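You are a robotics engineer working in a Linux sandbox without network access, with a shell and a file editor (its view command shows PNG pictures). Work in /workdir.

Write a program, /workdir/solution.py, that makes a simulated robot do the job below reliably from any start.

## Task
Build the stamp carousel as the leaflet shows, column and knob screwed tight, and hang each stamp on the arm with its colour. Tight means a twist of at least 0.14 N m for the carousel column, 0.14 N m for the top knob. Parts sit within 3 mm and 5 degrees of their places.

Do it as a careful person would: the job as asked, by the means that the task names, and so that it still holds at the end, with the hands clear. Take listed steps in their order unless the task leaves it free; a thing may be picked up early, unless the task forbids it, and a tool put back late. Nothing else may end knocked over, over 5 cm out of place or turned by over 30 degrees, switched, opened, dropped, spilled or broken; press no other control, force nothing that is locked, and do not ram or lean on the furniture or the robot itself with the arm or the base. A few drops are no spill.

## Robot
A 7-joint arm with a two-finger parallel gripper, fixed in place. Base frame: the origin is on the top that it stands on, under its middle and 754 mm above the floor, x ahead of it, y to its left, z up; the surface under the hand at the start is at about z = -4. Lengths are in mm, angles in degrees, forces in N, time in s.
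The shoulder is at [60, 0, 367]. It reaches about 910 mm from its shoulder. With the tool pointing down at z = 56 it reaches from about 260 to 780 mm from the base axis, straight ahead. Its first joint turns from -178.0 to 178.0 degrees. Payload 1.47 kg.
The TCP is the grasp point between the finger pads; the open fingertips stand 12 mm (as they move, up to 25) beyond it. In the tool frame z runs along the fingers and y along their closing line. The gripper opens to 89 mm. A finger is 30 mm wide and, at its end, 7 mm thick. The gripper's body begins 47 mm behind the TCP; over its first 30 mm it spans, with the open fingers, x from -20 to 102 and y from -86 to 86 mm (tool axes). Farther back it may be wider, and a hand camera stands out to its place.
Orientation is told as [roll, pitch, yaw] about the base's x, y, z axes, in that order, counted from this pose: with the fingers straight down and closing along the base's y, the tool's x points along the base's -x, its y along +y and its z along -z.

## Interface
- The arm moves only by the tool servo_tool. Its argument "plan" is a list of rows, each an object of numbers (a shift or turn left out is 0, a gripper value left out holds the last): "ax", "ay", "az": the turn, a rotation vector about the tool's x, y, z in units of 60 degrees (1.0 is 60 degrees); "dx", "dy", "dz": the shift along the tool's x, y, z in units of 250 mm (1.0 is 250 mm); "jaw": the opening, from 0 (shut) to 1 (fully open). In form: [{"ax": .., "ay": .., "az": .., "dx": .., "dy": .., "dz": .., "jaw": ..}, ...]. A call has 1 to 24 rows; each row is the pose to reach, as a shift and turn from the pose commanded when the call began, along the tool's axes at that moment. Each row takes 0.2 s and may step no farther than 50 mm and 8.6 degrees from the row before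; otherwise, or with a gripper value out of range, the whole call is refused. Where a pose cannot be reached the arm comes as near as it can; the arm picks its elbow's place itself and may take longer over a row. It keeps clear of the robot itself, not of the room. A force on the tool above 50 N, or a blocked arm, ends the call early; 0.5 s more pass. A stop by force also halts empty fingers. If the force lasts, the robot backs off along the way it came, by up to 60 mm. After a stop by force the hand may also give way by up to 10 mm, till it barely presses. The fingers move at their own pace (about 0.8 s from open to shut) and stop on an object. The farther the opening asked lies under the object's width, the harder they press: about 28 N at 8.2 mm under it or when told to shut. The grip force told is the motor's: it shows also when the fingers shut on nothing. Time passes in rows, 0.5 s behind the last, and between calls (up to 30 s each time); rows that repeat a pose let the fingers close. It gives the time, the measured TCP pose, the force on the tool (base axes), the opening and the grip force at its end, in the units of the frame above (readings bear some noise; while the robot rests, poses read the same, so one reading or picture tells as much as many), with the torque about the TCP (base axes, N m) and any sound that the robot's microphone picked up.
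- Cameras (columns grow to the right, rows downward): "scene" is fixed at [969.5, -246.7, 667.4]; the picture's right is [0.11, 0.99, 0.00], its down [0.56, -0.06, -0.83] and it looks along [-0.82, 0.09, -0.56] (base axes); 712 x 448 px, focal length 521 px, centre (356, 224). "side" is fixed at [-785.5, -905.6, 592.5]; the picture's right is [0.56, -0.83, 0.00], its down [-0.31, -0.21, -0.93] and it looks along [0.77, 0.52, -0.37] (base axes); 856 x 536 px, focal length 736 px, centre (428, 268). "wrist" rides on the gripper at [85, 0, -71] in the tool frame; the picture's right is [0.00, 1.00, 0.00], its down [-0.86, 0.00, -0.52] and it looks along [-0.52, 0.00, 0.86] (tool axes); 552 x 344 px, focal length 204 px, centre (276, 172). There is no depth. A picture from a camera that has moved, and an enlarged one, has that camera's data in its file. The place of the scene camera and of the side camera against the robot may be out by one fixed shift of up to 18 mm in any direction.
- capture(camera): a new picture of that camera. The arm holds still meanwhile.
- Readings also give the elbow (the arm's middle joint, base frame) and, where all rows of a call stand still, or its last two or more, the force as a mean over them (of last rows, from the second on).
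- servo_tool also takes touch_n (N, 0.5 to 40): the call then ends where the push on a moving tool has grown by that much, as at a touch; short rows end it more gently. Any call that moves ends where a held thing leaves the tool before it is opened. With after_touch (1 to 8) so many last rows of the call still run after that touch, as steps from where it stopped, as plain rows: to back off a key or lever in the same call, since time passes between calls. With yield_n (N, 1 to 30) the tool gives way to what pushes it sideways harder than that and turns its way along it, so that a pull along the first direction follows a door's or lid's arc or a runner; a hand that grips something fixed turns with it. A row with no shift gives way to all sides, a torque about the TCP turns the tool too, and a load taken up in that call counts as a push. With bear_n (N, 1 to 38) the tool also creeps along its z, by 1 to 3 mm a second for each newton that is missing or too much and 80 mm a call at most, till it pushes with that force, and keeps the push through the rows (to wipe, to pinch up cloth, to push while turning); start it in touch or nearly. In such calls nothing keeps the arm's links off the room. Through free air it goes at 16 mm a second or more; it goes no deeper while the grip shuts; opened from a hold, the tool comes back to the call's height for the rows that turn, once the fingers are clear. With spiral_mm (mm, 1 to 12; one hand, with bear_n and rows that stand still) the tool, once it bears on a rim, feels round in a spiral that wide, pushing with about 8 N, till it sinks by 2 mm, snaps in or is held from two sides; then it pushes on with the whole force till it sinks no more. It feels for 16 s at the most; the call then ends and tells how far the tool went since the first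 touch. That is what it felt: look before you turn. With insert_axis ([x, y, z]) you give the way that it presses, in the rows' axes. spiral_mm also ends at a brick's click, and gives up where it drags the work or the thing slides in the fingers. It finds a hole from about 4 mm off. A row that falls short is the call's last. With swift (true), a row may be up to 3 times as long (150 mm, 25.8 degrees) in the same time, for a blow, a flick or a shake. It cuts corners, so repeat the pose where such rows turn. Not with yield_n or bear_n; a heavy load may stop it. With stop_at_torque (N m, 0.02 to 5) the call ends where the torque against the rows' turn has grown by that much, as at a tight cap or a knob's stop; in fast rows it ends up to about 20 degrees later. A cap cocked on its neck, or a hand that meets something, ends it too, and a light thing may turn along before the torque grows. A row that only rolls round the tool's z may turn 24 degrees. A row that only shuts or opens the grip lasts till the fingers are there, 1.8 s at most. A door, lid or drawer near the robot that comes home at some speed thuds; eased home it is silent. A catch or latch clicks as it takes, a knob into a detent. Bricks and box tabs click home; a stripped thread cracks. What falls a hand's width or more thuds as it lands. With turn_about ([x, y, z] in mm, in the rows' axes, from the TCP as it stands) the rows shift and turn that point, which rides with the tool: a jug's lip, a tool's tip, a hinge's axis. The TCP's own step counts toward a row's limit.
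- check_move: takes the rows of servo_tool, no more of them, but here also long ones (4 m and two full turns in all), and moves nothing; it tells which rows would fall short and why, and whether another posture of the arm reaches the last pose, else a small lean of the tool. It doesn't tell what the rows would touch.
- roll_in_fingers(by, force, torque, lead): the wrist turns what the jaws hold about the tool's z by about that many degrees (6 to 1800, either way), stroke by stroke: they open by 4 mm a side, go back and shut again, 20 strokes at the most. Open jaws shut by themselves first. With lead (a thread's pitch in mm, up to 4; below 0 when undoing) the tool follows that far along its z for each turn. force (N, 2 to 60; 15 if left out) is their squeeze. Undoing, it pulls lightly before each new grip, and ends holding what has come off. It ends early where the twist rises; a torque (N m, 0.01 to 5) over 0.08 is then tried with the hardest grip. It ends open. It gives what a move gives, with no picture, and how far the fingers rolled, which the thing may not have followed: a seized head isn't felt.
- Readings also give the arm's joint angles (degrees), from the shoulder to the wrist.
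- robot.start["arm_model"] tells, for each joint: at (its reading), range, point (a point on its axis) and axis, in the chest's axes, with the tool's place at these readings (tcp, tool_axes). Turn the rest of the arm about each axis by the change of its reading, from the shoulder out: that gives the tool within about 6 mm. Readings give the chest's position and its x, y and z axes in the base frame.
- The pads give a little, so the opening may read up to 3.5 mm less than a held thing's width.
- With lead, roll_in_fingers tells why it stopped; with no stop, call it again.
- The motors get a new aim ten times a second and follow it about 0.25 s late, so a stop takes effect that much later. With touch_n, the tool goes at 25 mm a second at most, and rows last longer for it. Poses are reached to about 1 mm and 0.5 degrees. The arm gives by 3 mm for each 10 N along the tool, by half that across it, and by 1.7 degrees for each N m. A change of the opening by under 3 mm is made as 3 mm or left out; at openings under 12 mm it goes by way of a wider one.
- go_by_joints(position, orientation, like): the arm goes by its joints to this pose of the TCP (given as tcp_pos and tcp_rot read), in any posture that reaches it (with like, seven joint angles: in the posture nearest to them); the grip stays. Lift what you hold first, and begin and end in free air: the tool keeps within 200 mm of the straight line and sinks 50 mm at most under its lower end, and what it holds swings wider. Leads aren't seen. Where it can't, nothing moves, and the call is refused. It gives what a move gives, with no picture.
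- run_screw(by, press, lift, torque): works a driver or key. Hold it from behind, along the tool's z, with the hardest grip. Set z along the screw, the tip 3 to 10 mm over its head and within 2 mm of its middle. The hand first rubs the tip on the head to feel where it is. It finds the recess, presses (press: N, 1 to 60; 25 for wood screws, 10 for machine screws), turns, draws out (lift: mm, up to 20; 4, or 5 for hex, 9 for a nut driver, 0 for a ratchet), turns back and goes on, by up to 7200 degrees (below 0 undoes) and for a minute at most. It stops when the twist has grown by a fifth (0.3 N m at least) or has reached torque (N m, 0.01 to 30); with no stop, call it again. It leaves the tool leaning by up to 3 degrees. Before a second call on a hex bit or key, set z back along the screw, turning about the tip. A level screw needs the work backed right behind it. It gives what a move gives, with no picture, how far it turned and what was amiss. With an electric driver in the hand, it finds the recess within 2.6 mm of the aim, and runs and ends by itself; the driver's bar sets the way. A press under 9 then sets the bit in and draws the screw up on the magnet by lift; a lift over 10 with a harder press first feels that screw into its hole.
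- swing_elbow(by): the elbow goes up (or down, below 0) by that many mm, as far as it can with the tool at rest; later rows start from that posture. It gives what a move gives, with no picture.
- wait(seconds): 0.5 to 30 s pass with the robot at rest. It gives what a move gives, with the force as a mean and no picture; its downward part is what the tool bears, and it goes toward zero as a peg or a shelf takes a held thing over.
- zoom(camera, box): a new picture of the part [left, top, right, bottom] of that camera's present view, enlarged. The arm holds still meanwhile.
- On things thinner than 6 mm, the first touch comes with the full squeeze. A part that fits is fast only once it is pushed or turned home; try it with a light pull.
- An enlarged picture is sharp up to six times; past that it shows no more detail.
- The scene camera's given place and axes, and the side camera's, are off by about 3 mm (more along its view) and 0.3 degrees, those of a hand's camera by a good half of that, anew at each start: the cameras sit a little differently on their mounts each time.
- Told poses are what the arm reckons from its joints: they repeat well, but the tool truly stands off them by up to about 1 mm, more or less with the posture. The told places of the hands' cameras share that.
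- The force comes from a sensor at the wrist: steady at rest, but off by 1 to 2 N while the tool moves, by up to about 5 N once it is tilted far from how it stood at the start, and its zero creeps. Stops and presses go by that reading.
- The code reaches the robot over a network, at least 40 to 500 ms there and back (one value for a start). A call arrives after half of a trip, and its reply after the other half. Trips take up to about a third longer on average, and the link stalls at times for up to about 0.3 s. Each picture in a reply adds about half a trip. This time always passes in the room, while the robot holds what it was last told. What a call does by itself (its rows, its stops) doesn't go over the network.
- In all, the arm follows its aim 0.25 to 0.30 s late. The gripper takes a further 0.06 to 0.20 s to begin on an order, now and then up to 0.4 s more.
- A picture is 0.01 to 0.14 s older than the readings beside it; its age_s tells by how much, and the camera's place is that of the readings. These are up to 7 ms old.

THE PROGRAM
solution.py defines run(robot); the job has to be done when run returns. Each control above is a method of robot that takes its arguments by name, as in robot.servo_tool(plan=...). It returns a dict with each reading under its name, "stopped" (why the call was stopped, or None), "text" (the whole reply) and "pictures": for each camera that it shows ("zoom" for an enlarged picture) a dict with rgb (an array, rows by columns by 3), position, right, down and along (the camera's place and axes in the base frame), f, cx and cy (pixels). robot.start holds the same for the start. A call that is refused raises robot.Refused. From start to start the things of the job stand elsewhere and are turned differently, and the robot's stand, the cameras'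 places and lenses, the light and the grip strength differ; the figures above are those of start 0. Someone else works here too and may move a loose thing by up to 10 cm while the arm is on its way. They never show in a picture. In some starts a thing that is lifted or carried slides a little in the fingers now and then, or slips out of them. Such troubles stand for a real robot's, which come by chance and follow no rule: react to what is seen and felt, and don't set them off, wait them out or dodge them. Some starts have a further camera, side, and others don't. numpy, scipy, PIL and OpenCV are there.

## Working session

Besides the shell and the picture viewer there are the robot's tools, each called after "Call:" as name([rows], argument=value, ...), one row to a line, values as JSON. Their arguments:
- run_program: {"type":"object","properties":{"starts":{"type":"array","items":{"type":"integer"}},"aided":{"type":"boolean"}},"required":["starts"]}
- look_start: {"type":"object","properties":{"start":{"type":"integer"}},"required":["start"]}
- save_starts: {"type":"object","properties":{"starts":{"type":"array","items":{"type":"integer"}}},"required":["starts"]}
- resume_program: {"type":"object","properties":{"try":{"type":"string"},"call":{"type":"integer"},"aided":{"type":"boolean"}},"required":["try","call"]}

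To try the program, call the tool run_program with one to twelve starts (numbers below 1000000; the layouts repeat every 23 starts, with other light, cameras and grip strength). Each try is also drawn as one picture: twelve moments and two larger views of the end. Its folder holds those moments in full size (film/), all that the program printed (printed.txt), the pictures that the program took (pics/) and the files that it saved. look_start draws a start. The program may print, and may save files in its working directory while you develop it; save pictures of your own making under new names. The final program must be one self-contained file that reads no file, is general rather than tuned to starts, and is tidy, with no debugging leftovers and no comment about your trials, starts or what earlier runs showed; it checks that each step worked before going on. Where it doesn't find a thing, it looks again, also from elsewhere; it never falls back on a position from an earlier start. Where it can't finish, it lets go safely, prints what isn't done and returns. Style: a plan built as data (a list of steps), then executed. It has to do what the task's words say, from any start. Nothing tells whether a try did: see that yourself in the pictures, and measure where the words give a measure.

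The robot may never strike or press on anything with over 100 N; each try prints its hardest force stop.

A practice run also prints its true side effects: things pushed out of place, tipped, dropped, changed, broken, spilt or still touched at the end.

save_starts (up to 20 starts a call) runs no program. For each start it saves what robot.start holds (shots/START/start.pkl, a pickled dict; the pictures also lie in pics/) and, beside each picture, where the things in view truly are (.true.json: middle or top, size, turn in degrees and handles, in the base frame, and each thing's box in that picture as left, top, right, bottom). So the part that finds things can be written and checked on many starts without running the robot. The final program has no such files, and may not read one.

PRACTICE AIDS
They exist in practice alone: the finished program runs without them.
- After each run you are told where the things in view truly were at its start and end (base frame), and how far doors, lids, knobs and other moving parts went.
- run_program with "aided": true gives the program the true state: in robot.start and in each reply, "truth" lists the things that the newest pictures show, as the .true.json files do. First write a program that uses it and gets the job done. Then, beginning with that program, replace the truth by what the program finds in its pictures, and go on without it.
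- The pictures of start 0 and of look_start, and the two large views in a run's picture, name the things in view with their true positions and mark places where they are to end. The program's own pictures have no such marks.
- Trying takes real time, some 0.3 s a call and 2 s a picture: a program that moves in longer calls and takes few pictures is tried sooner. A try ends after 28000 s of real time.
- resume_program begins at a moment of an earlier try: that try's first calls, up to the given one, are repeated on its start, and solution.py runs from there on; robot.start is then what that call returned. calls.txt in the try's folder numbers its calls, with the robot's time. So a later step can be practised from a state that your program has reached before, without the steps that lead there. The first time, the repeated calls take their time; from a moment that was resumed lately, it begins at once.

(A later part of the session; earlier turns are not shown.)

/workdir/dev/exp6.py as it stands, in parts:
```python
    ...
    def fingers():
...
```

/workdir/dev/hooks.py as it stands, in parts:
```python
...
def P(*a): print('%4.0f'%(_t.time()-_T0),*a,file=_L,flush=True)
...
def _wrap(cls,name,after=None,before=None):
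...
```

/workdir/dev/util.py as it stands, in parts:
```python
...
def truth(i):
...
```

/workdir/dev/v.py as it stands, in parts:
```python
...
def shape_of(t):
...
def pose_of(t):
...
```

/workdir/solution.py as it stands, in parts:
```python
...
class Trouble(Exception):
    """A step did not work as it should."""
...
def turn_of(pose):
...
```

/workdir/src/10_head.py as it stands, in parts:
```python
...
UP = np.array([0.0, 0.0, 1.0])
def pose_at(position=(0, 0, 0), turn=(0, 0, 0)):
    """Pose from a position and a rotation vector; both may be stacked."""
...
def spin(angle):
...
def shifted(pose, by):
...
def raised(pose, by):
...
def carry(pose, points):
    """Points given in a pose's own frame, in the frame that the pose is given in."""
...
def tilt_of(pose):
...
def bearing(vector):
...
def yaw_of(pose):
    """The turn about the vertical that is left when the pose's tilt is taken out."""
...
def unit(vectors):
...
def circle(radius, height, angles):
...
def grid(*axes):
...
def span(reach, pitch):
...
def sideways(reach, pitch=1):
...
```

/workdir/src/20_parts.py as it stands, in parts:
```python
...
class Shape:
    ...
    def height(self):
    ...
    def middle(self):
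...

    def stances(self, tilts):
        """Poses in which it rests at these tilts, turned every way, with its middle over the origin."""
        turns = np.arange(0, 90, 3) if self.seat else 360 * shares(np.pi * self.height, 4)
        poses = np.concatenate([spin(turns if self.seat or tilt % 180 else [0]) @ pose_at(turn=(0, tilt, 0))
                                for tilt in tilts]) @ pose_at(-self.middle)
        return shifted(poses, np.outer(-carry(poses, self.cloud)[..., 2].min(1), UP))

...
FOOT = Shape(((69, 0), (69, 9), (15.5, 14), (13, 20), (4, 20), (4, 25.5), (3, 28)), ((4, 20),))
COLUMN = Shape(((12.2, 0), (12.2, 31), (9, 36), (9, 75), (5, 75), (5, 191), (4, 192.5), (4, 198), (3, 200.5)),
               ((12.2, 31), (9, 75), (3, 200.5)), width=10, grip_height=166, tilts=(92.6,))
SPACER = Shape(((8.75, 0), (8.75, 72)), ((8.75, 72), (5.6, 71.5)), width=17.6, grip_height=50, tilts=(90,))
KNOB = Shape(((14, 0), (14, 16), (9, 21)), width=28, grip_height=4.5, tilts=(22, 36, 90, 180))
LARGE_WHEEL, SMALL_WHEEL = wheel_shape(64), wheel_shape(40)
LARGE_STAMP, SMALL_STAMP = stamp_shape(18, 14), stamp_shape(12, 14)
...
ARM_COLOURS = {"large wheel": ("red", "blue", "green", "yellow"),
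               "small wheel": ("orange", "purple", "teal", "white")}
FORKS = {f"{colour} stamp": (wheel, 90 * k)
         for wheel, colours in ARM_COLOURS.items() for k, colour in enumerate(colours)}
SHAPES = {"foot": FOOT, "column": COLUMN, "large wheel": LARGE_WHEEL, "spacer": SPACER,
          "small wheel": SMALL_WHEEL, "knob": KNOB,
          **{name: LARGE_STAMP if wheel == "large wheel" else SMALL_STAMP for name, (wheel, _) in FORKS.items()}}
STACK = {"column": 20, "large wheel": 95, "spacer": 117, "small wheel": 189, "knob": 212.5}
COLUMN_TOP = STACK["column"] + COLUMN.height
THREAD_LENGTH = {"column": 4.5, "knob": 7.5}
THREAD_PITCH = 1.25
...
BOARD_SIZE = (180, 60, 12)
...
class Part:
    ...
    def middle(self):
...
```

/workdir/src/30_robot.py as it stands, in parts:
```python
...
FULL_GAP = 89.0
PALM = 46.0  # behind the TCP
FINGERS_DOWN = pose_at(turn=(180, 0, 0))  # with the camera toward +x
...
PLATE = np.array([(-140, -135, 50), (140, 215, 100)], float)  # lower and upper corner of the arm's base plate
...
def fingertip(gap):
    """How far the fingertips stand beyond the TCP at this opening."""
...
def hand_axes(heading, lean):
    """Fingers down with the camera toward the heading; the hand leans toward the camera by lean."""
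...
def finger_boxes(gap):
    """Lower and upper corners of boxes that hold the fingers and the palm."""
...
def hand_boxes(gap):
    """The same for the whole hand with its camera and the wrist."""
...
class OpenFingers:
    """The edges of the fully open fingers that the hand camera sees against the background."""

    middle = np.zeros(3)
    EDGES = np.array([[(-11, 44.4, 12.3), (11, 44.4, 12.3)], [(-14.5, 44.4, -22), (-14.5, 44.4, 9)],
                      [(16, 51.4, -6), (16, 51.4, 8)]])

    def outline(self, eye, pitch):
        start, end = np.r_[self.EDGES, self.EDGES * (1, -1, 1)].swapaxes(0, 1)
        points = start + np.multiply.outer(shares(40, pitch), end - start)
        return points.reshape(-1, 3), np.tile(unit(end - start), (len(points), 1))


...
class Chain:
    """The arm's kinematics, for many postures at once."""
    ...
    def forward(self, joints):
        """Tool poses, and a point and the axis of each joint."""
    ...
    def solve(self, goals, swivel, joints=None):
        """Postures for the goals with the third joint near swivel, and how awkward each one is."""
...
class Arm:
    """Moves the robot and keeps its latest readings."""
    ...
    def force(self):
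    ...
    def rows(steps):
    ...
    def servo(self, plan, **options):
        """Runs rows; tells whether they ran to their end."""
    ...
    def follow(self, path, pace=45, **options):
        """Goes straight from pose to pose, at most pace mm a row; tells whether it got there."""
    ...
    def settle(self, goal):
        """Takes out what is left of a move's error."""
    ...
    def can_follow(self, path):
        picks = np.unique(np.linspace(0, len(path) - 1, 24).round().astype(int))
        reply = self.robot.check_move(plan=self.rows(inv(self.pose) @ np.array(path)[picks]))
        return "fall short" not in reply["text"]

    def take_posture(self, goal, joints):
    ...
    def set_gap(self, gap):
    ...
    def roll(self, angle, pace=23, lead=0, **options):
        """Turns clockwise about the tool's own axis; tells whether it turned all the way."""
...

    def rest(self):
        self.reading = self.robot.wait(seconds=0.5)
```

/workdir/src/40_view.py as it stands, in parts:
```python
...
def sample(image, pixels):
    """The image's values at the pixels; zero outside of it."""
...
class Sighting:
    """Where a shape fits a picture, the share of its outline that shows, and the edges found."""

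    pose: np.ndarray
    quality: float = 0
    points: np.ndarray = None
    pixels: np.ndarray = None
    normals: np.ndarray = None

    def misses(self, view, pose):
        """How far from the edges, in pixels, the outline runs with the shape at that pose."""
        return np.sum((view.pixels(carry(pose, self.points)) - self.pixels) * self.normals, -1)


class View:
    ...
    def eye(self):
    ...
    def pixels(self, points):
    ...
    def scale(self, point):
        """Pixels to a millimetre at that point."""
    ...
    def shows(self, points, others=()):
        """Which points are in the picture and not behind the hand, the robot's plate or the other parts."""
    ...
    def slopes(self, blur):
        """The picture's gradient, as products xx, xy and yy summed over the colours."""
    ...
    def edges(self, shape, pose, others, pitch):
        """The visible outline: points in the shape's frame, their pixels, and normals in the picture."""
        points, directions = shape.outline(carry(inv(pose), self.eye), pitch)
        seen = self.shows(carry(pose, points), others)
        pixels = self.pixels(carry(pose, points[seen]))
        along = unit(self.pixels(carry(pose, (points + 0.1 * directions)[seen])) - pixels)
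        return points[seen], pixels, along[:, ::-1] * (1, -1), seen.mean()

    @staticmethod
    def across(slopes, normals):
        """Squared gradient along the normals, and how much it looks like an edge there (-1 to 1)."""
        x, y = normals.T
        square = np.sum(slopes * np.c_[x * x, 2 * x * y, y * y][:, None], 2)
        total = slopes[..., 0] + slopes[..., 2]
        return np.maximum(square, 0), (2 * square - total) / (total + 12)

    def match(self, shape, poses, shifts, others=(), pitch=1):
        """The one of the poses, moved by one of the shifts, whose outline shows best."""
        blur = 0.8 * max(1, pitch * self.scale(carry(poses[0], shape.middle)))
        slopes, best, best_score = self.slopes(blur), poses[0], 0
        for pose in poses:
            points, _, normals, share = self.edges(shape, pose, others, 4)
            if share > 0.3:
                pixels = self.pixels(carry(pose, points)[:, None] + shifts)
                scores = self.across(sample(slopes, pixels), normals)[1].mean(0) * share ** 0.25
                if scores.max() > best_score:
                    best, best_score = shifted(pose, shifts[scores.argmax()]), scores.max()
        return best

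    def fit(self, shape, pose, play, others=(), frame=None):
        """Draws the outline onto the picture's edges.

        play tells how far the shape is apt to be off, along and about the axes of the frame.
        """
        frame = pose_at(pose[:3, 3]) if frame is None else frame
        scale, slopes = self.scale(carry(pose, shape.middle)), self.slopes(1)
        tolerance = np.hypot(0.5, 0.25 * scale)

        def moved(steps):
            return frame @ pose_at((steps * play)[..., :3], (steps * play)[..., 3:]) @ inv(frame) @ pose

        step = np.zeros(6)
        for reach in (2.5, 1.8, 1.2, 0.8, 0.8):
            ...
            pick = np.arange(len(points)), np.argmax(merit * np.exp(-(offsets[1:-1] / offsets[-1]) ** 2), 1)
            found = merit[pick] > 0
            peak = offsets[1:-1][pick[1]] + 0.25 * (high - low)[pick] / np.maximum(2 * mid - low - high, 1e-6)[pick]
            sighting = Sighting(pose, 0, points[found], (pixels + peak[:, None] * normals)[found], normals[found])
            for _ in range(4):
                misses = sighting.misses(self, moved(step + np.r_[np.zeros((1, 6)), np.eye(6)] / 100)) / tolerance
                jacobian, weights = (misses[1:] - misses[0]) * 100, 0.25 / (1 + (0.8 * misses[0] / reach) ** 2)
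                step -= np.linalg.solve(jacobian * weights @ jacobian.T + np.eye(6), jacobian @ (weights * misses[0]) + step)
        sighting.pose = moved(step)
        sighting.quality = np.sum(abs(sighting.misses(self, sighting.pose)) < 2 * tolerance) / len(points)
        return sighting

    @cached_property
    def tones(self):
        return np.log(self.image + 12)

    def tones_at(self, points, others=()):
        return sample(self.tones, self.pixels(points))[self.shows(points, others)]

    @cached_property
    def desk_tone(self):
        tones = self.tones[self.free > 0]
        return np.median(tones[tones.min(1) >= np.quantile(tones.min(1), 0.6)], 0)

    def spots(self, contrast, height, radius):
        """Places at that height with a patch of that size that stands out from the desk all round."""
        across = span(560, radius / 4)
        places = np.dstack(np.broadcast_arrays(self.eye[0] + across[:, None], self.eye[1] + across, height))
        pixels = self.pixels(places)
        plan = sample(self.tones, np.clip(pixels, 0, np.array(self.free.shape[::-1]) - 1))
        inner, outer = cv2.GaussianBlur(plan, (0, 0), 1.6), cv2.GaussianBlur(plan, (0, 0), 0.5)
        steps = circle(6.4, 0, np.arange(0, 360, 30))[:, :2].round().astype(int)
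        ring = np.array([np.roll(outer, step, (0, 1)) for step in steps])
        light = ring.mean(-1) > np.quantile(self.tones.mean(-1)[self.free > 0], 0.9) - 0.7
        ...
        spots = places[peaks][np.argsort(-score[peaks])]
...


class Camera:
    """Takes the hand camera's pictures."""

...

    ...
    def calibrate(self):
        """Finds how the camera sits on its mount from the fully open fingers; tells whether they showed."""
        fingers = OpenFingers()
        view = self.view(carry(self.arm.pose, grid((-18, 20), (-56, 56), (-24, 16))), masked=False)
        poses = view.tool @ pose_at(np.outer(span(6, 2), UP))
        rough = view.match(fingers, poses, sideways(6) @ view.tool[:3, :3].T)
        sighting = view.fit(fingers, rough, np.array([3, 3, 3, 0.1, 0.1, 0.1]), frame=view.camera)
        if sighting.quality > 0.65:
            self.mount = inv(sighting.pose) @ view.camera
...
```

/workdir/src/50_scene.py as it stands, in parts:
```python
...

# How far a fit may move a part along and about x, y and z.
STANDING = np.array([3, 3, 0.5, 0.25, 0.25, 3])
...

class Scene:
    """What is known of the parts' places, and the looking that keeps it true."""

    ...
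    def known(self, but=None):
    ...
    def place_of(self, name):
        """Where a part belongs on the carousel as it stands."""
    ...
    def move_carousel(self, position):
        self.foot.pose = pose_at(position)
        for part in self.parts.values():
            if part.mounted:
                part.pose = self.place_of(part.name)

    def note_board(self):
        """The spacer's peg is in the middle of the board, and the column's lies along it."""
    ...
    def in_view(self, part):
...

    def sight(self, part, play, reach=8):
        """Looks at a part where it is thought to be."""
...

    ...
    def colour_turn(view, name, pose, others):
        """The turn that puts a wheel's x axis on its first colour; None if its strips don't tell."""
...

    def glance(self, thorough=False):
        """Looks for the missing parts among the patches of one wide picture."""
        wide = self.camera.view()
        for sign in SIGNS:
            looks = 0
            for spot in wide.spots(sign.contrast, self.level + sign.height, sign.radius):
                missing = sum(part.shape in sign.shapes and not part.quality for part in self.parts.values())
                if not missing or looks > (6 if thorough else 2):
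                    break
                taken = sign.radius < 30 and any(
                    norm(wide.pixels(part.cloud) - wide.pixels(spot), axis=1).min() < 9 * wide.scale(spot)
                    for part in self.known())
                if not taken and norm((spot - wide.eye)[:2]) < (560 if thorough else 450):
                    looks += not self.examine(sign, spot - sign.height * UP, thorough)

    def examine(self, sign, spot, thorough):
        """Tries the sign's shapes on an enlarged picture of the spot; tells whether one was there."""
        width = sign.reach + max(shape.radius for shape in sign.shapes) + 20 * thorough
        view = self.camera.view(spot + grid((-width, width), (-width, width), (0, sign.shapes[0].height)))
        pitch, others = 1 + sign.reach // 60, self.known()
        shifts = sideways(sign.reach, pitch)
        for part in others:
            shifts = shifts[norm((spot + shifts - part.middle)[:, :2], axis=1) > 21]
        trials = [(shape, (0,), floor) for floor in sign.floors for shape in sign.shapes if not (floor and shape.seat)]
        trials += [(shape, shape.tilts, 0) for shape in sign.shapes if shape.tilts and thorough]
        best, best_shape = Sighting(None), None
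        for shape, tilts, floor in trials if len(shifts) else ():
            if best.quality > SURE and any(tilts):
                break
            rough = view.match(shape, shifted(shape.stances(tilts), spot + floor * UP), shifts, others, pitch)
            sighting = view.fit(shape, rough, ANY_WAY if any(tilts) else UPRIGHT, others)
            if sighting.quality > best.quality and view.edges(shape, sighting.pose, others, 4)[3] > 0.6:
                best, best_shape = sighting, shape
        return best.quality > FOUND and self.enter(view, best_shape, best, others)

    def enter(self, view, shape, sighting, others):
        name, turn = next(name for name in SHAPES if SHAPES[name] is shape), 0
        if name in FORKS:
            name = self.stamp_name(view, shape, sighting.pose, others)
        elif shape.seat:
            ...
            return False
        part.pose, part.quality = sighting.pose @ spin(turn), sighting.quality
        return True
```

```bash
cd /workdir && python - <<'E'
p='src/40_view.py'; s=open(p).read()
a=s.index("    def spots("); b=s.index("class Camera")
s=s[:a]+'''    def spots(self, sign, level):
        """Places on the desk where the picture has a patch of that kind, the plainest first."""
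        pitch = sign.outer / 6.4
        across = span(560, pitch)
        places = np.dstack(np.broadcast_arrays(self.eye[0] + across[:, None], self.eye[1] + across, level + sign.height))
        plan = sample(self.tones, np.clip(self.pixels(places), 0, np.array(self.free.shape[::-1]) - 1))
        plan = cv2.GaussianBlur(plan, (0, 0), 0.5)
        inner, outer = (np.array([np.roll(plan, step[:2].round().astype(int), (0, 1))
                                  for step in circle(radius / pitch, 0, np.arange(0, 360, 30))])
                        for radius in (sign.inner, sign.outer))
        light = outer.mean(-1) > self.desk_tone.mean() - 1.1
        score = np.quantile(sign.contrast(inner - outer) * light, 1 - sign.share, axis=0)
        peaks = (score == cv2.dilate(score, np.ones((7, 7)))) & (score > 0.06)
        spots = places[peaks][np.argsort(-score[peaks])]
        return spots[self.shows(spots)]


'''+s[b:]
s=s.replace('''        poses = view.tool @ pose_at(np.outer(span(6, 2), UP))
        rough = view.match(fingers, poses, sideways(6) @ view.tool[:3, :3].T)
        sighting = view.fit(fingers, rough, np.array([3, 3, 3, 0.1, 0.1, 0.1]), frame=view.camera)
''','''        sighting = view.locate(OpenFingers(), view.tool, np.array([3, 3, 3, 0.1, 0.1, 0.1]), frame=view.camera)
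''').replace("        fingers = OpenFingers()\n","")
s=s.replace('''    @cached_property
    def tones(self):''','''    def locate(self, shape, pose, play, others=(), frame=None):
        """Seeks the shape within three times its play of the pose, and fits it there."""
        frame = pose_at(carry(pose, shape.middle)) if frame is None else frame
        reach = 3 * play * (play >= 2) * (1, 1, 1, 1, 1, bool(shape.seat))
        shifts = grid(span(reach[0], 1), span(reach[1], 1), span(reach[2], 3)) @ frame[:3, :3].T
        poses = frame @ pose_at(turn=grid(*(span(angle, 3) for angle in reach[3:]))) @ inv(frame) @ pose
        return self.fit(shape, self.match(shape, poses, shifts, others), play, others, frame)

    @cached_property
    def tones(self):''')
s=s.replace("slopes, best, best_score = self.slopes(blur), poses[0], 0","slopes, best, best_score = self.slopes(blur), poses[len(poses) // 2], 0")
s=s.replace("frame = pose_at(pose[:3, 3]) if frame is None else frame","frame = pose_at(carry(pose, shape.middle)) if frame is None else frame")
open(p,'w').write(s)

p='src/30_robot.py'; s=open(p).read()
s=s.replace("    middle = np.zeros(3)\n","    middle, seat = np.zeros(3), 0\n")
open(p,'w').write(s)

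p='src/50_scene.py'; s=open(p).read()
a=s.index("# How far a fit"); b=s.index("class Scene")
s=s[:a]+'''# How far a part is apt to be off along and about x, y and z.
STANDING = np.array([3, 3, 0.5, 0.25, 0.25, 3])
UPRIGHT = np.array([3, 3, 4, 0.25, 0.25, 3])
ANY_WAY = np.array([3, 3, 2, 4, 4, 4])
ON_COLUMN = np.array([2, 2, 0.5, 1.5, 1.5, 15])
IN_FINGERS = np.array([3, 0.4, 4, 0.5, 6, 1.5])

FOUND, SURE, STILL_THERE = 0.66, 0.78, 0.5  # shares of an outline that have to show


@dataclass(frozen=True)
class Sign:
    """A kind of patch in a wide picture, and the shapes that may stand within reach of it."""

    contrast: object  # of an inner against an outer circle
    height: float
    inner: float
    outer: float
    share: float      # of the way round that has the contrast
    reach: float
    shapes: tuple
    floor: float = 0


SIGNS = (Sign(darker, 10, 45, 96, 0.8, 30, (FOOT,)),
         Sign(more_vivid, 35, 8, 24, 0.8, 32, (LARGE_STAMP, SMALL_STAMP)),
         Sign(darker, 14, 8, 26, 0.7, 11, (LARGE_WHEEL, SMALL_WHEEL)),
         Sign(warmer, 12, 17, 56, 0.65, 135, (COLUMN,), BOARD_SIZE[2]),
         Sign(warmer, 12, 17, 56, 0.65, 110, (SPACER,), BOARD_SIZE[2]),
         Sign(darker, 13, 10, 21, 0.9, 14, (KNOB,)))


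'''+s[b:]
a=s.index("    def sight("); b=s.index("    @staticmethod\n    def colour_turn")
s=s[:a]+'''    def sight(self, part, play, frame=None):
        """Looks at a part where it is thought to be."""
        view, others = self.camera.view(part.cloud[:, None] + sideways(8, 8)), self.known(part)
        sighting = view.locate(part.shape, part.pose, play, others, frame)
        if part.shape.seat:
            sighting.pose = sighting.pose @ spin(self.colour_turn(view, part.name, sighting.pose, others) or 0)
        return sighting

    def measure(self, part):
        """Takes over where a loose part is, or marks it as missing; tells which."""
        sighting = self.sight(part, UPRIGHT if tilt_of(part.pose) < 5 else ANY_WAY)
        if sighting.quality < STILL_THERE:
            part.quality = 0
            return False
        part.pose = sighting.pose
        return True

    def measure_carousel(self, by):
        """Takes over where the carousel stands from a look at one of its parts; tells whether it showed."""
        sighting = self.sight(by, ON_COLUMN if by.shape.seat else STANDING)
        if sighting.quality < STILL_THERE:
            return False
        if by.shape.seat:
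            self.yaws[by.name] = yaw_of(sighting.pose)
        axis = carry(sighting.pose, (0, 0, 0 if by.shape.seat else by.shape.height))
        self.move_carousel((*axis[:2], self.level))
        return True

    def review(self, point, but=None):
        """Checks the loose parts round a point and seeks those that are gone; tells whether all were there."""
        near = [part for part in self.known(but) if not part.mounted and norm((part.middle - point)[:2]) < 230]
        gone = [part for part in near if self.in_view(part) and self.sight(part, UPRIGHT if tilt_of(part.pose) < 5 else ANY_WAY).quality < STILL_THERE]
        for part in gone:
            part.quality = 0
        if gone:
            self.glance()
        return not gone

'''+s[b:]
a=s.index("    def glance("); b=s.index("    def enter(")
s=s[:a]+'''    def glance(self, thorough=False):
        """Looks for the missing parts where they were last seen and at the patches of one wide picture."""
        wide = self.camera.view()
        for sign in SIGNS:
            parts = [part for part in self.parts.values() if part.shape in sign.shapes and not part.quality]
            spots = [part.middle for part in parts if part.pose is not None and self.in_view(part)]
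            looks = 8 if thorough else 4
            for spot in [*spots, *wide.spots(sign, self.level)] if parts else ():
                taken = any(norm(wide.pixels(part.cloud) - wide.pixels(spot), axis=1).min() < 7 * wide.scale(spot)
                            for part in self.known())
                if not taken and norm((spot - wide.eye)[:2]) < (560 if thorough else 450):
                    looks -= not self.examine(sign, np.r_[spot[:2], self.level + sign.floor], thorough)
                if not looks or all(part.quality for part in parts):
                    break

    def examine(self, sign, spot, thorough):
        """Tries the sign's shapes on an enlarged picture of the spot; tells whether one was there."""
        width = sign.reach + max(shape.radius for shape in sign.shapes) + 20 * thorough
        view = self.camera.view(spot + grid((-width, width), (-width, width), (0, sign.shapes[0].height)))
        pitch, others = 1 + sign.reach // 100, self.known()
        shifts = sideways(sign.reach, pitch)
        for part in others:
            shifts = shifts[norm((spot + shifts - part.middle)[:, :2], axis=1) > 21]
        trials = [(shape, (0,)) for shape in sign.shapes]
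        trials += [(shape, shape.tilts) for shape in sign.shapes if shape.tilts and (thorough or shape is KNOB)]
        best, best_shape = Sighting(None, FOUND), None
        for shape, tilts in trials if len(shifts) else ():
            if best.quality > SURE and any(tilts):
                break
            rough = view.match(shape, shifted(shape.stances(tilts), spot), shifts, others, pitch)
            sighting = view.fit(shape, rough, ANY_WAY if any(tilts) else UPRIGHT, others)
            if sighting.quality > best.quality and view.edges(shape, sighting.pose, others, 4)[3] > 0.7:
                best, best_shape = sighting, shape
                if shape is not FOOT:
                    ray = carry(best.pose, shape.middle) - view.eye
                    best.pose = shifted(best.pose, ray * (rough - best.pose)[2, 3] / ray[2])
        return best_shape is not None and self.enter(view, best_shape, best, others)

'''+s[b:]
s=s.replace('''        self.foot.pose = pose_at(position)
        for part in self.parts.values():
            if part.mounted:
                part.pose = self.place_of(part.name)
''','''        rise, self.foot.pose = position[2] - self.level, pose_at(position)
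        for part in self.known(self.foot):
            part.pose = self.place_of(part.name) if part.mounted else raised(part.pose, rise)
''')
s=s.replace('''        part.pose, part.quality = sighting.pose @ spin(turn), sighting.quality
''','''        if part is self.foot:
            self.move_carousel(sighting.pose[:3, 3])
        else:
            part.pose = sighting.pose @ spin(turn)
        part.quality = sighting.quality
''')
open(p,'w').write(s)
E
cat > src/60_planner.py <<'E'
# ---------------------------------------------------------------- choosing grips and routes

CRUISE = 315.0        # over the desk: the lowest point of hand and load on the way from place to place
RISES = (255, 110)    # the same where they leave the vertical over a place
LEANS = (0, 10, -10, 20, -20, 30, -30, 35, -35, 40, -40, 45, -45, -50, -55)
SWIVELS = (0, 30, -30, 60, -60)
OPENING = 14.0        # how much wider than a part the fingers open
FIRST_TURN = 100.0    # that starts a thread


def holds_for(shape, lean):
    """Poses of the tool in the frame of the part that it grips, from all round."""
    headings = np.arange(0, 360, 90 if shape.seat else 15)
    shift = shape.grip_shift * np.clip(lean / 35, -1, 1)
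    return pose_at(shape.grip_height * UP) @ hand_axes(headings, lean) @ pose_at((-shift, 0, -fingertip(shape.width)))


def way_in(name):
    """The poses by which a part comes to its place, in the frame of that place."""
    if name in FORKS:
        outside = 21 + SHAPES[name].radius
        return pose_at([(outside, 0, 14), (0, 0, 14), (0, 0, 1)])
    if name in THREAD_LENGTH:
        turns = spin(np.linspace(0, -FIRST_TURN, 4)[[0, 0, 1, 2, 3]])
        return shifted(turns, np.outer(THREAD_LENGTH[name] + np.array([12, 0, 0, 0, 0]), UP))
    return pose_at([(0, 0, COLUMN_TOP - STACK[name] + 10), (0, 0, 0)])


def way_down(grips):
    """The tool's poses by which open fingers come down to these grips."""
    closing = grips[..., :3, 1]
    return np.stack([shifted(grips, 60 * unit(UP - closing * closing[..., 2:])), grips], -3)


@dataclass
class Route:
    """The tool's poses from high over a place down to the work and up again."""

    cost: float = np.inf
    hold: np.ndarray = None
    poses: np.ndarray = None
    joints: np.ndarray = None  # at the first pose


def cheapest(routes):
    return min(routes, key=lambda route: route.cost)


class Planner:
    def __init__(self, start, scene):
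        self.chain, self.scene = Chain(start), scene
        self.axis = self.chain.shoulder * (1, 1, 0)
        self.bounds = None
        plate = grid(np.linspace(*PLATE[:, 0], 20), np.linspace(*PLATE[:, 1], 24), PLATE[1:, 2])
        trunk = self.axis + circle(70, np.arange(110, 440, 20)[:, None], np.arange(0, 360, 15)).reshape(-1, 3)
        self.body = np.r_[plate, trunk]

    def note_bounds(self):
        """The room is known to be free over the ground that the parts and the robot stand on."""
        ground = np.concatenate([self.body, *(part.cloud for part in self.scene.known())])
        self.bounds = ConvexHull(ground[:, :2]).equations

    def lookout(self, azimuth, radius=420, height=440, lean=-20, turn=0):
        """A high pose to look from."""
        pose = shifted(hand_axes(azimuth + turn, lean), self.axis + circle(radius, height, azimuth))
        return self.postures(pose[None, None])[0]

    def postures(self, paths):
        """For each path the arm's least awkward way to follow it."""
        goals, swivels = np.repeat(paths, len(SWIVELS), 0), np.tile(SWIVELS, len(paths))
        first, worst = self.chain.solve(goals[:, 0], swivels)
        joints = first.copy()
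        for k in range(1, goals.shape[1]):
            left = np.isfinite(worst)
            if left.any():
                joints[left], cost = self.chain.solve(goals[left, k], swivels[left], joints[left])
                worst[left] = np.maximum(worst[left], cost)
        picks = worst.reshape(len(paths), -1).argmin(1) + np.arange(len(paths)) * len(SWIVELS)
        return [Route(worst[k], None, goals[k], first[k]) for k in picks]

    def obstacles(self, part, ahead=()):
        """Points on what is in a part's way: the carousel, with the names in ahead on it, and all else."""
        carousel, rest = [np.zeros((0, 3))], [self.body]
        for other in self.scene.known(part):
            cloud = carry(self.scene.place_of(other.name), other.shape.cloud) if other.name in ahead else other.cloud
            (carousel if other.mounted or other.name in ahead else rest).append(cloud)
        return np.concatenate(carousel), np.concatenate(rest)

    @staticmethod
    def clearance(poses, boxes, points, limit=20):
        """For each row of poses how near the boxes that ride on them come to the points."""
        nearest = np.full(len(poses), float(limit))
        low, high = boxes[:, 0].min(0) - limit, boxes[:, 1].max(0) + limit
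        for k, row in enumerate(poses):
            swept = carry(row, grid(*np.c_[low, high])).reshape(-1, 3)
            local = carry(inv(row), points[np.all((points > swept.min(0)) & (points < swept.max(0)), 1)])
            local = local[np.all((local > low) & (local < high), -1)][:, None]
            nearest[k] = norm(local - np.clip(local, boxes[:, 0], boxes[:, 1]), axis=-1).min(initial=limit)
        return nearest

    def crowding(self, part, holds, paths, obstacles):
        """Grows as the hand and its load come near things or reach out over unknown ground."""
        steps = np.linspace(0, 1, 7)[1:, None, None]
        tools = (paths[:, :-1, None] + steps * np.diff(paths, axis=1)[:, :, None]).reshape(len(paths), -1, 4, 4)
        loads, shape, (carousel, rest) = tools @ inv(holds)[:, None], part.shape, obstacles
        boxes = np.r_[hand_boxes(shape.width + OPENING), finger_boxes(shape.width)[::4]]
        corners = carry(tools, np.concatenate([grid(*box.T) for box in boxes]))
        heights = corners[..., 2] - self.scene.level
        hand = self.clearance(tools, boxes, np.r_[carousel, rest, self.scene.board])
        load = np.minimum(self.clearance(loads, shape.boxes, rest),
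                          self.clearance(np.r_["1", loads[:, :6], loads[:, -6:]], shape.boxes, carousel))
        beyond = np.max(corners[..., :2] @ self.bounds[:, :2].T + self.bounds[:, 2], -1) - 15 - 0.15 * heights
        cost = 8 * (1 - hand / 20) ** 4 + 12 * (1 - load / 20) ** 6 + np.max(beyond * (heights < 290), (1, 2)) / 15
        return np.where((hand > 1.5) & (heights.min((1, 2)) > 1.5), cost, np.inf)

    def routes(self, part, holds, works, ahead=()):
        """A route for each hold, given the tool's poses at the work."""
        obstacles, routes = self.obstacles(part, ahead), [Route() for _ in holds]
        floor = self.scene.level + np.maximum(holds[:, 2, 3], 30)
        for toll, rise in enumerate(RISES):
            above = works[:, [0, -1]].copy()
            above[..., 2, 3] = np.maximum(above[..., 2, 3] + 20, (floor + rise)[:, None])
            outward = (carry(above, (0, 0, -200)) - self.axis) * (1, 1, 0)
            top = shifted(above, unit(outward) * np.clip(norm(outward, axis=-1, keepdims=True), 380, 530) - outward)
            top[..., 2, 3] = (floor + CRUISE)[:, None]
            paths = np.concatenate([top[:, :1], above[:, :1], works, above[:, 1:], top[:, 1:]], 1)
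            left = np.flatnonzero([route.cost > 4 for route in routes])
            costs = self.crowding(part, holds[left], paths[left], obstacles) + 1.5 * toll if len(left) else np.zeros(0)
            left, costs = left[np.isfinite(costs)], costs[np.isfinite(costs)]
            for k, cost, route in zip(left, costs, self.postures(paths[left]) if len(left) else ()):
                routes[k] = cheapest([routes[k], Route(route.cost + cost, holds[k], route.poses, route.joints)])
        return routes

    def to_grip(self, part, holds, ahead=()):
        return self.routes(part, holds, way_down(part.pose @ holds), ahead)

    def to_place(self, part, holds, ahead=()):
        return self.routes(part, holds, self.scene.place_of(part.name) @ way_in(part.name) @ holds[:, None], ahead)

    def over_leans(self, part, routes_for):
        """The best of the routes that holds of any lean have, upright ones first."""
        best = Route()
        for lean in LEANS:
            toll = abs(lean) / 12
            if best.cost < toll + 2.5:
                break
            route = cheapest(routes_for(holds_for(part.shape, lean)))
            route.cost += toll
            best = cheapest([best, route])
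        return best

    def to_fetch(self, part, ahead=()):
        """The best route to a grip with which the part also goes to its place."""
        def routes_for(holds):
            onward = np.array([route.cost for route in self.to_place(part, holds, ahead)])
            if np.isinf(onward.min()):
                return [Route()]
            routes = self.to_grip(part, holds, ahead)
            for route, cost in zip(routes, onward):
                route.cost += cost if part.shape.seat else onward.min()
            return routes
        return self.over_leans(part, routes_for)


E
python - <<'E'
p='/workdir/src/20_parts.py'; s=open(p).read()
s=s.replace('''    def stances(self''','''    @cached_property
    def boxes(self):
        """Lower and upper corners of two crossed boxes that about hold the shape."""
        long, short = self.radius, 13.5 if self.seat else 0.6 * self.radius
        return np.array([[(-x, -y, 0), (x, y, self.height)] for x, y in ((long, short), (short, long))])

    def stances(self''')
open(p,'w').write(s)
E
cd dev; cat > p1.py <<'E'
from v import *
from util import truth
ORDER=['column','large wheel','yellow stamp','green stamp','blue stamp','red stamp','spacer','small wheel','knob','white stamp','teal stamp','purple stamp','orange stamp']
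def world(i):
    st=pickle.load(open(f'/workdir/shots/{i}/start.pkl','rb')); sc=Scene(None)
    for t in truth(i):
        if 'size' not in t or not shape_of(t): continue
        c=[p for p in sc.parts.values() if p.shape is shape_of(t) and not p.quality]
        if c: c[0].pose=pose_of(t); c[0].quality=1
    sc.foot.pose=pose_at(sc.foot.pose[:3,3]); sc.foot.mounted=True
    if sc.parts['spacer'].quality and sc.parts['column'].quality: sc.note_board()
    pl=Planner(st,sc); pl.note_bounds(); return sc,pl
def lean_of(h): return round(float(np.degrees(np.arcsin(-h[2,0]))))
if __name__=='__main__':
  for i in map(int,sys.argv[1:]):
    sc,pl=world(i); t0=time.time(); d=sc.foot.middle-pl.axis
    sc.yaws={w:bearing(d)+45 for w in ARM_COLOURS}; row=[]
    for n in ORDER:
        p=sc.parts[n]
        if p.quality:
            r=pl.to_fetch(p)
            row.append('%s %.0f/%d'%(n[:3],r.cost,lean_of(r.hold)) if r.cost<99 else n[:3]+' XX')
        p.quality=1; p.mounted=True; p.pose=sc.place_of(n)
    print(i,'r%.0f az%.0f'%(norm(d[:2]),bearing(d)),' '.join(row),'%.0fs'%(time.time()-t0),flush=True)
E
export OMP_NUM_THREADS=1; python p1.py 7 0 & python p1.py 10 9; wait
```

```text
7 r250 az-18 col 1/0 lar 6/30 yel 2/0 gre 19/20 blu 6/20 red 2/0 spa 6/0 sma 3/0 kno 3/0 whi 3/0 tea 3/0 pur 9/35 ora 2/0 27s
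10 r182 az-7 col 2/10 lar 11/35 yel 5/10 gre 18/30 blu 6/30 red 4/10 spa 5/10 sma 3/10 kno 5/0 whi 3/0 tea 6/10 pur 6/20 ora 6/10 40s
0 r230 az-45 col 2/0 lar 6/30 yel 3/0 gre 7/20 blu 5/20 red 3/0 spa 4/0 sma 3/0 kno 5/0 whi 3/0 tea 5/0 pur 5/0 ora 3/0 20s
9 r423 az-27 col 3/10 lar 5/30 yel 2/0 gre 8/-40 blu 4/0 red 6/-20 spa 4/10 sma 2/0 kno 7/10 whi 8/-30 tea 2/0 pur 2/0 ora 3/0 25s
```

```bash
cd /workdir/dev; export OMP_NUM_THREADS=1; python p1.py 1 2 3 4 5 6 8 11 12 13 > /tmp/o & python p1.py 14 15 16 17 18 19 20 21 22; wait; cat /tmp/o
```

```text
14 r231 az-22 col 1/0 lar 8/30 yel 3/0 gre 6/20 blu 5/20 red 5/0 spa 4/0 sma 3/0 kno XX whi 5/0 tea 3/0 pur 4/0 ora 3/0 21s
15 r281 az0 col 0/0 lar 19/30 yel 2/0 gre 6/0 blu 4/10 red 4/0 spa 3/0 sma 2/0 kno 3/0 whi 2/0 tea 2/0 pur 2/0 ora 3/0 14s
16 r205 az-32 col 2/0 lar 6/30 yel 4/0 gre 20/20 blu 7/20 red 4/10 spa 6/10 sma 3/0 kno 6/0 whi 2/0 tea 5/10 pur 6/0 ora 3/0 34s
17 r277 az-54 col 1/0 lar 7/30 yel 2/0 gre 5/10 blu 4/10 red 5/0 spa 4/0 sma 3/0 kno 7/0 whi 4/0 tea 3/0 pur 3/0 ora 3/0 20s
18 r218 az-23 col 1/0 lar 6/30 yel 3/0 gre 8/30 blu 5/20 red 3/0 spa 5/-10 sma 3/0 kno 14/35 whi 4/0 tea 6/0 pur 4/0 ora 2/0 24s
19 r299 az-36 col 2/0 lar 8/30 yel 5/10 gre 3/0 blu 3/0 red 3/0 spa 4/0 sma 2/0 kno 3/0 whi 2/0 tea 4/0 pur 4/0 ora 2/0 10s
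20 r252 az-6 col 0/0 lar 6/30 yel 2/0 gre 6/10 blu 5/20 red 4/0 spa 3/0 sma 2/0 kno 4/0 whi 3/0 tea 4/10 pur 3/0 ora 2/0 17s
21 r262 az-55 col 2/10 lar 6/30 yel 3/0 gre 5/10 blu 5/10 red 5/10 spa 5/0 sma 3/0 kno 8/0 whi 4/0 tea 4/0 pur 3/0 ora 3/0 24s
22 r201 az-8 col 2/0 lar 6/30 yel 5/10 gre 8/30 blu 7/30 red 7/20 spa 5/10 sma 3/10 kno 5/10 whi 4/0 tea 5/10 pur 5/10 ora 5/10 43s
1 r260 az-49 col 1/0 lar 9/30 yel 2/0 gre 5/10 blu 5/10 red 6/0 spa 4/0 sma 3/0 kno 4/0 whi 4/0 tea 3/0 pur 5/0 ora 2/0 16s
2 r231 az-25 col 1/0 lar 20/35 yel 4/0 gre 6/30 blu 5/20 red 4/0 spa 6/0 sma 3/0 kno 12/10 whi 3/0 tea 3/0 pur 5/0 ora 2/0 25s
3 r257 az-49 col 1/0 lar 5/30 yel 2/0 gre 6/10 blu 6/10 red 3/0 spa 4/0 sma 3/0 kno 5/0 whi 3/0 tea 5/0 pur 3/0 ora 4/0 18s
4 r338 az-50 col 2/0 lar 7/30 yel 4/10 gre 3/0 blu 3/0 red 10/-55 spa 5/0 sma 2/0 kno 4/0 whi 2/0 tea 7/20 pur 3/0 ora 2/0 22s
5 r386 az-10 col 2/0 lar 6/30 yel 8/20 gre 5/10 blu 4/10 red 4/10 spa 5/10 sma 3/0 kno 6/-35 whi 2/0 tea 3/0 pur 2/0 ora 4/0 20s
6 r265 az-28 col 1/0 lar 6/30 yel 2/0 gre 5/10 blu 5/10 red 3/0 spa 4/0 sma 3/0 kno 4/0 whi 6/0 tea 3/0 pur 4/0 ora 2/0 13s
8 r292 az22 col 0/0 lar 14/30 yel 3/0 gre 4/0 blu 4/10 red 5/0 spa 3/0 sma 2/0 kno 3/0 whi 2/0 tea 4/0 pur 2/0 ora 2/0 9s
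11 r248 az-55 col 2/0 lar 7/30 yel 4/0 gre 5/10 blu 5/10 red 3/0 spa 6/0 sma 3/0 kno XX whi 2/0 tea 4/0 pur 5/0 ora 3/0 23s
12 r229 az-44 col 2/0 lar 8/30 yel 3/0 gre 7/20 blu 7/20 red 5/0 spa 5/0 sma 3/0 kno 7/10 whi 4/10 tea 4/0 pur 5/0 ora 5/0 34s
13 r308 az-49 col 1/10 lar 8/30 yel 2/0 gre 4/0 blu 4/0 red 2/0 spa 4/10 sma 2/0 kno 3/0 whi 2/0 tea 3/0 pur 4/0 ora 2/0 11s
```

```bash
cd /workdir && cat > src/70_builder.py <<'E'
# ---------------------------------------------------------------- the work

STROKE = 180.0       # of the wrist between two grips on a thread
PRESS = 4.0          # the arm is sprung down by this much while it turns, so that the foot stays put
SNUG, TIGHT, TIGHT_ENOUGH = 0.07, 0.22, 0.17  # twists in N m


class Builder:
    """Carries out the steps of the plan. Each one raises Trouble unless it has worked."""

    def __init__(self, robot):
        self.arm = Arm(robot)
        self.scene = Scene(Camera(self.arm))
        self.planner = Planner(robot.start, self.scene)
        self.load = self.hold = None  # the part in the fingers, and the tool's pose in its frame
        self.way_out = [raised(self.arm.pose, max(0, 420 - self.arm.pose[2, 3]))]

    # -- moving

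    def try_move(self, path, **options):
        arrived = self.arm.follow(path, **options)
        self.track_load()
        return arrived

    def move(self, path, **options):
        if not self.try_move(path, **options):
            raise Trouble(self.arm.reading["stopped"] or "the arm fell short of its goal")

    def track_load(self):
        part = self.load
        if part is not None:
            part.pose = self.arm.pose @ inv(self.hold)
            if self.arm.gap < 4:
                self.load, part.quality = None, 0
                part.pose = pose_at((*part.middle[:2], self.scene.level))
                raise Trouble(f"the {part.name} slipped out of the fingers")

    def leave(self):
        """Goes up from the work to travelling height."""
        path = [pose for pose in self.way_out if pose[2, 3] > self.arm.pose[2, 3] - 4]
        if path:
            self.move(path)
        self.way_out = []
        if self.load is None and self.arm.gap < FULL_GAP - 3:
            self.arm.set_gap(FULL_GAP)

    def travel(self, route):
        """Goes to the first pose of a route, in its posture."""
        if np.isinf(route.cost):
            raise Trouble("there is no free way within the arm's reach")
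        self.leave()
        goal, start = route.poses[0], self.arm.joints
        floor = min(goal[2, 3], self.arm.pose[2, 3])
        stages = np.linspace(start, route.joints, 2 + int(abs(route.joints - start)[:6].max() / 60))[1:]
        for joints, pose in zip(stages[:-1], self.planner.chain.forward(stages)[0]):
            self.arm.take_posture(raised(pose, max(0, floor - pose[2, 3])), joints)
            self.track_load()
        arrived = self.arm.take_posture(goal, route.joints)
        self.track_load()
        if not arrived:
            self.move([goal])

    def descend(self, route):
        """Goes down a route to the last pose before the work."""
        if not self.arm.can_follow(route.poses[1:]):
            raise Trouble("the arm would fall short on its route")
        self.way_out = list(route.poses[2::-1])
        self.move(route.poses[1:3])
        self.arm.settle(route.poses[2])

    # -- looking

    def find(self, parts):
        """Looks for those of the parts that are missing, from one lookout after another."""
        for route, thorough in self.planner.lookouts(parts):
            if all(part.quality for part in parts):
                return
            self.travel(route)
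            self.scene.glance(thorough)
        missing = [part.name for part in parts if not part.quality]
        if missing:
            raise Trouble("not found: " + ", ".join(missing))

    def check_hold(self):
        """Sees how the load sits in the fingers."""
        part = self.load
        self.track_load()
        frame = part.pose @ pose_at(part.shape.grip_height * UP, yaw_of(self.hold @ FINGERS_DOWN) * UP)
        sighting = self.scene.sight(part, IN_FINGERS, frame)
        if sighting.quality < 0.4:
            raise Trouble(f"the {part.name} does not show in the fingers")
        self.hold = inv(sighting.pose) @ sighting.tool

    def check_carousel(self, name):
        if not self.scene.measure_carousel(self.scene.parts[name]):
            raise Trouble(f"the {name} does not show in its place")

    # -- handling

    def reach(self, part, plan_route):
        """Gets over the place of a route that is still free when the hand is there."""
        for _ in range(4):
            self.find([part])
            route = plan_route()
            self.travel(route)
            if self.scene.review(route.poses[3][:3, 3], self.load):
                return route
        raise Trouble("things keep changing places")

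    def shut_on(self, part):
        self.arm.set_gap(0)
        if abs(self.arm.gap - part.shape.width) > 3.5:
            gap = self.arm.gap
            self.arm.set_gap(part.shape.width + OPENING)
            raise Trouble(f"the fingers shut to {gap} mm, which is not the width of the {part.name}")

    def pick_up(self, part, plan_route):
        route = self.reach(part, plan_route)
        self.arm.set_gap(part.shape.width + OPENING)
        self.descend(route)
        if not self.scene.measure(part):
            raise Trouble(f"the {part.name} is not where it was")
        near, grip = way_down(part.pose @ route.hold)
        self.way_out[0] = near
        self.move([near, grip], pace=5, touch_n=6)
        self.shut_on(part)
        self.load, self.hold = part, route.hold
        self.move([near], pace=10)

    def bring(self, part):
        """Fetches a part to the carousel; gives the tool's poses that take it the rest of the way."""
        if self.load is not part:
            self.pick_up(part, lambda: self.planner.to_fetch(part))
        holds = spin([0] if part.shape.seat else np.arange(0, 360, 15)) @ self.hold
        route = self.reach(part, lambda: cheapest(self.planner.to_place(part, holds)))
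        self.hold = route.hold
        self.descend(route)
        self.check_hold()
        if part.name == "column":
            self.scene.move_carousel(self.scene.sight(self.scene.foot, UPRIGHT).pose[:3, 3])
        way = self.scene.place_of(part.name) @ way_in(part.name) @ self.hold
        self.arm.settle(way[0])
        self.way_out[0] = way[0]
        return way, list(route.poses[-2:])

    def let_go(self, way_out):
        """Leaves the load on the carousel and rises to where it can be seen."""
        part, self.load = self.load, None
        self.arm.set_gap(part.shape.width + OPENING)
        part.mounted, part.pose = True, self.scene.place_of(part.name)
        self.way_out = way_out
        self.move([raised(self.arm.pose, 65)], pace=20)

    # -- the steps

    def survey(self):
        if not self.scene.camera.calibrate():
            raise Trouble("the fingers do not show in the hand camera")
        self.find(list(self.scene.parts.values()))
        self.scene.foot.mounted = True
        self.scene.note_board()
        self.planner.note_bounds()
        self.planner.choose_yaw()

    def start_thread(self, name):
        part = self.scene.parts[name]
        way, way_out = self.bring(part)
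        self.arm.rest()
        hanging = self.arm.force[2]
        if self.try_move([raised(way[1], -5)], pace=1, touch_n=3):
            raise Trouble(f"the {name} met nothing")
        axis = pose_at(part.pose[:3, 3])
        self.try_move(axis @ spin(np.linspace(0, -FIRST_TURN, 16)[1:]) @ inv(axis) @ raised(self.arm.pose, -1.2),
                      stop_at_torque=2 * SNUG)
        seated = self.arm.pose
        self.try_move([raised(seated, 1.5)])
        self.arm.rest()
        pull = hanging - self.arm.force[2]
        self.try_move([seated])
        P('PULL', pull, 'height', (part.pose - self.scene.place_of(name))[2, 3])  #DEV
        if pull < 1:
            raise Trouble(f"the thread of the {name} has not caught")
        self.let_go(way_out)

    def tighten(self, name):
        part = self.scene.parts[name]
        route = self.planner.to_turn(part)
        self.travel(route)
        self.arm.set_gap(part.shape.width + OPENING)
        self.descend(route)
        sighting = self.scene.sight(part, UPRIGHT)
        if sighting.quality < STILL_THERE:
            raise Trouble(f"the {name} does not show in its place")
        start = pose_at((*carry(sighting.pose, part.shape.height * UP)[:2], 0), (0, 0, 0)) @ pose_at(-route.poses[3][:3, 3] * (1, 1, 0)) @ route.poses[3]
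        self.move(way_down(start), pace=5, touch_n=8)
        twist = 0
        for _ in range(int(THREAD_LENGTH[name] / THREAD_PITCH * 360 / STROKE) + 5):
            idle = self.arm.twist
            self.shut_on(part)
            self.arm.push(PRESS)
            if not self.arm.roll(STROKE, 8, THREAD_PITCH, stop_at_torque=SNUG):
                twist = self.arm.twist - idle
                if twist < TIGHT - 0.02:
                    self.arm.roll(30, 1.3, stop_at_torque=TIGHT - twist)
                    twist = max(twist, self.arm.twist - idle)
            self.arm.push(-PRESS)
            self.arm.set_gap(part.shape.width + OPENING)
            if twist > TIGHT_ENOUGH:
                break
            turned = (yaw_of(inv(start) @ self.arm.pose) + 30) % 360 - 30
            start = raised(start, -THREAD_PITCH * turned / 360)
            self.arm.roll(-turned)
            self.arm.settle(start)
        else:
            raise Trouble(f"the {name} does not get tight")
        P('TWIST', twist)  #DEV
        if name == "column":
            self.try_move([raised(self.arm.pose, -8)], pace=0.5, touch_n=4)
            self.arm.rest()
            P('LEVEL', self.scene.level, self.arm.pose[2, 3] + PALM - COLUMN_TOP)  #DEV
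            self.scene.move_carousel((*self.scene.foot.middle[:2], self.arm.pose[2, 3] + PALM - COLUMN_TOP))
        self.move([raised(self.arm.pose, 95 if name == "column" else 65)], pace=20)
        self.check_carousel("column" if name == "column" else "small wheel")

    def slide_on(self, name):
        part = self.scene.parts[name]
        (over, seat), way_out = self.bring(part)
        self.move([raised(over, -22)], pace=1.2, touch_n=5)
        self.try_move([raised(seat, -0.5)], pace=4, touch_n=9)
        if self.arm.pose[2, 3] > seat[2, 3] + 2.5:
            raise Trouble(f"the {name} sticks on the column")
        self.let_go(way_out)
        if part.shape.seat:
            self.check_carousel(name)
        if name != "large wheel":
            self.check_carousel("column")

    def hang(self, name):
        part = self.scene.parts[name]
        (_, inside, seat), way_out = self.bring(part)
        self.move([inside], pace=3, touch_n=4)
        self.way_out.insert(0, inside)
        self.try_move([seat], pace=2, touch_n=3)
        self.let_go(way_out)
        self.check_carousel(FORKS[name][0])
        sighting = self.scene.sight(part, UPRIGHT)
        P('HUNG', name, sighting.quality, (inv(part.pose) @ sighting.pose)[:3, 3], self.scene.yaws)  #DEV


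E
cat > src/80_plan.py <<'E'
# ---------------------------------------------------------------- the plan

PLAN = [
    (Builder.survey,),
    (Builder.start_thread, "column"),
    (Builder.tighten, "column"),
    (Builder.slide_on, "large wheel"),
    (Builder.hang, "yellow stamp"),
    (Builder.hang, "green stamp"),
    (Builder.hang, "blue stamp"),
    (Builder.hang, "red stamp"),
    (Builder.slide_on, "spacer"),
    (Builder.slide_on, "small wheel"),
    (Builder.start_thread, "knob"),
    (Builder.tighten, "knob"),
    (Builder.hang, "white stamp"),
    (Builder.hang, "teal stamp"),
    (Builder.hang, "purple stamp"),
    (Builder.hang, "orange stamp"),
]


def run(robot):
    builder = Builder(robot)
    for action, *names in PLAN:
        for _ in range(3):
            P('STEP', action.__name__, names)  #DEV
            try:
                action(builder, *names)
                break
            except Trouble as trouble:
                P('TROUBLE', trouble)  #DEV
                print(action.__name__, names, trouble)
        else:
            break
    builder.leave()
E
python - <<'E'
p='src/60_planner.py'; s=open(p).read()
s=s.rstrip('\n')+'''

    def to_turn(self, part):
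        """The best route to turn a part on its thread; the column is taken with the palm just over its top."""
        holds = holds_for(part.shape, 0)
        if part.shape is COLUMN:
            holds[:, 2, 3] = COLUMN.height + 1.5 - PALM
        grips = raised(self.scene.place_of(part.name), THREAD_LENGTH[part.name]) @ holds
        strokes = grips[:, None] @ spin(np.linspace(0, STROKE + 30, 8)[1:])
        return cheapest(self.routes(part, holds, np.concatenate([way_down(grips), strokes], 1)))

    def choose_yaw(self):
        """Turns the wheels' places so that wheels and stamps are easiest to bring there."""
        scene, costs = self.scene, {}

        def ahead(name):
            return ORDER[:ORDER.index(name)]

        outward = bearing(scene.foot.middle - self.axis)
        for yaw in outward + np.array([45, 25, 65, 0]):
            scene.yaws = dict.fromkeys(ARM_COLOURS, yaw)
            hangs = [self.over_leans(part, lambda holds: self.to_place(part, holds, ahead(part.name))).cost
                     for part in scene.known() if part.name in FORKS and not part.mounted]
            costs[yaw] = max(hangs, default=0)
            if costs[yaw] < 6:
                break
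        best, costs = min(costs, key=costs.get), {}
        for yaw in best + np.arange(0, 360, 90):
            scene.yaws = dict.fromkeys(ARM_COLOURS, yaw)
            costs[yaw] = sum(self.to_fetch(part, ahead(part.name)).cost for part in scene.known() if part.shape.seat)
        scene.yaws = dict.fromkeys(ARM_COLOURS, min(costs, key=costs.get))


'''
s=s.replace('''    def postures(self''','''    def lookouts(self, parts):
        """Where to look for the parts from, and whether to look thoroughly there."""
        for part in parts:
            if part.pose is not None and not part.quality:
                way = part.middle - self.axis
                for aside in (0, 20, -20):
                    yield self.lookout(bearing(way) + aside, np.clip(norm(way[:2]) - 60, 360, 540)), bool(aside)
        for azimuth in range(-105, 71, 35):
            yield self.lookout(azimuth), False
        for azimuth in range(122, -130, -35):
            yield self.lookout(azimuth), True

    def postures(self''')
s=s.replace('FIRST_TURN = 100.0    # that starts a thread\n','FIRST_TURN = 100.0    # that starts a thread\nSTROKE = 180.0        # of the wrist between two grips on a thread\n')
open(p,'w').write(s)
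p='src/70_builder.py'; s=open(p).read()
s=s.replace("STROKE = 180.0       # of the wrist between two grips on a thread\n","")
open(p,'w').write(s)
p='src/20_parts.py'; s=open(p).read()
s=s.replace('STACK = {','''ORDER = ("column", "large wheel", "yellow stamp", "green stamp", "blue stamp", "red stamp",
         "spacer", "small wheel", "knob", "white stamp", "teal stamp", "purple stamp", "orange stamp")
STACK = {''',1)
open(p,'w').write(s)
p='src/30_robot.py'; s=open(p).read()
s=s.replace('''    def rest(self''','''    def push(self, by):
        """Moves the aim along the tool, whether or not the tool can follow."""
        self.servo([{"dz": by / 500}, {"dz": by / 250}])

    def rest(self''')
a=s.index("        picks = np.unique"); b=s.index("        return \"fall short\"")
s=s[:a]+"        reply = self.robot.check_move(plan=self.rows(inv(self.pose) @ path))\n"+s[b:]
open(p,'w').write(s)
p='src/40_view.py'; s=open(p).read()
s=s.replace('''    normals: np.ndarray = None
''','''    normals: np.ndarray = None
    tool: np.ndarray = None
''').replace("        sighting.pose = moved(step)\n","        sighting.pose, sighting.tool = moved(step), self.tool\n")
open(p,'w').write(s)
E
cat >> dev/hooks.py <<'E'
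def _route(r,pl,part,*a):
    if not a: P('  route',part.name,'cost %.1f'%r.cost,*(('lean %.0f'%np.degrees(np.arcsin(-r.hold[2,0])),r.joints.round()) if r.cost<99 else ()))
_wrap(Planner,'to_fetch',_route); _wrap(Planner,'to_turn',_route)
_wrap(Builder,'check_hold',lambda r,b:P('HOLD',b.load.name,'move at grip (tool)',carry(inv(b.hold),b.load.shape.grip_height*UP)-carry(inv(_S['h']),b.load.shape.grip_height*UP),'turn',turn_of(inv(b.hold)@_S['h']),'q %.2f'%_FITS[-1][10]),lambda b:_S.__setitem__('h',b.hold))
_wrap(Camera,'calibrate',lambda r,c:P('CAL',r,(c.mount-c.told_mount)[:3,3]))
E
cat > mk <<'E'
cat src/*.py dev/hooks.py > solution.py
python -m pyflakes solution.py 2>/dev/null | head; python -m py_compile solution.py
E
chmod +x mk; ./mk; grep -h "check" -A3 runs/010_start0/log.txt | head -8 | cut -c1-400
```

```text
(no output)
```

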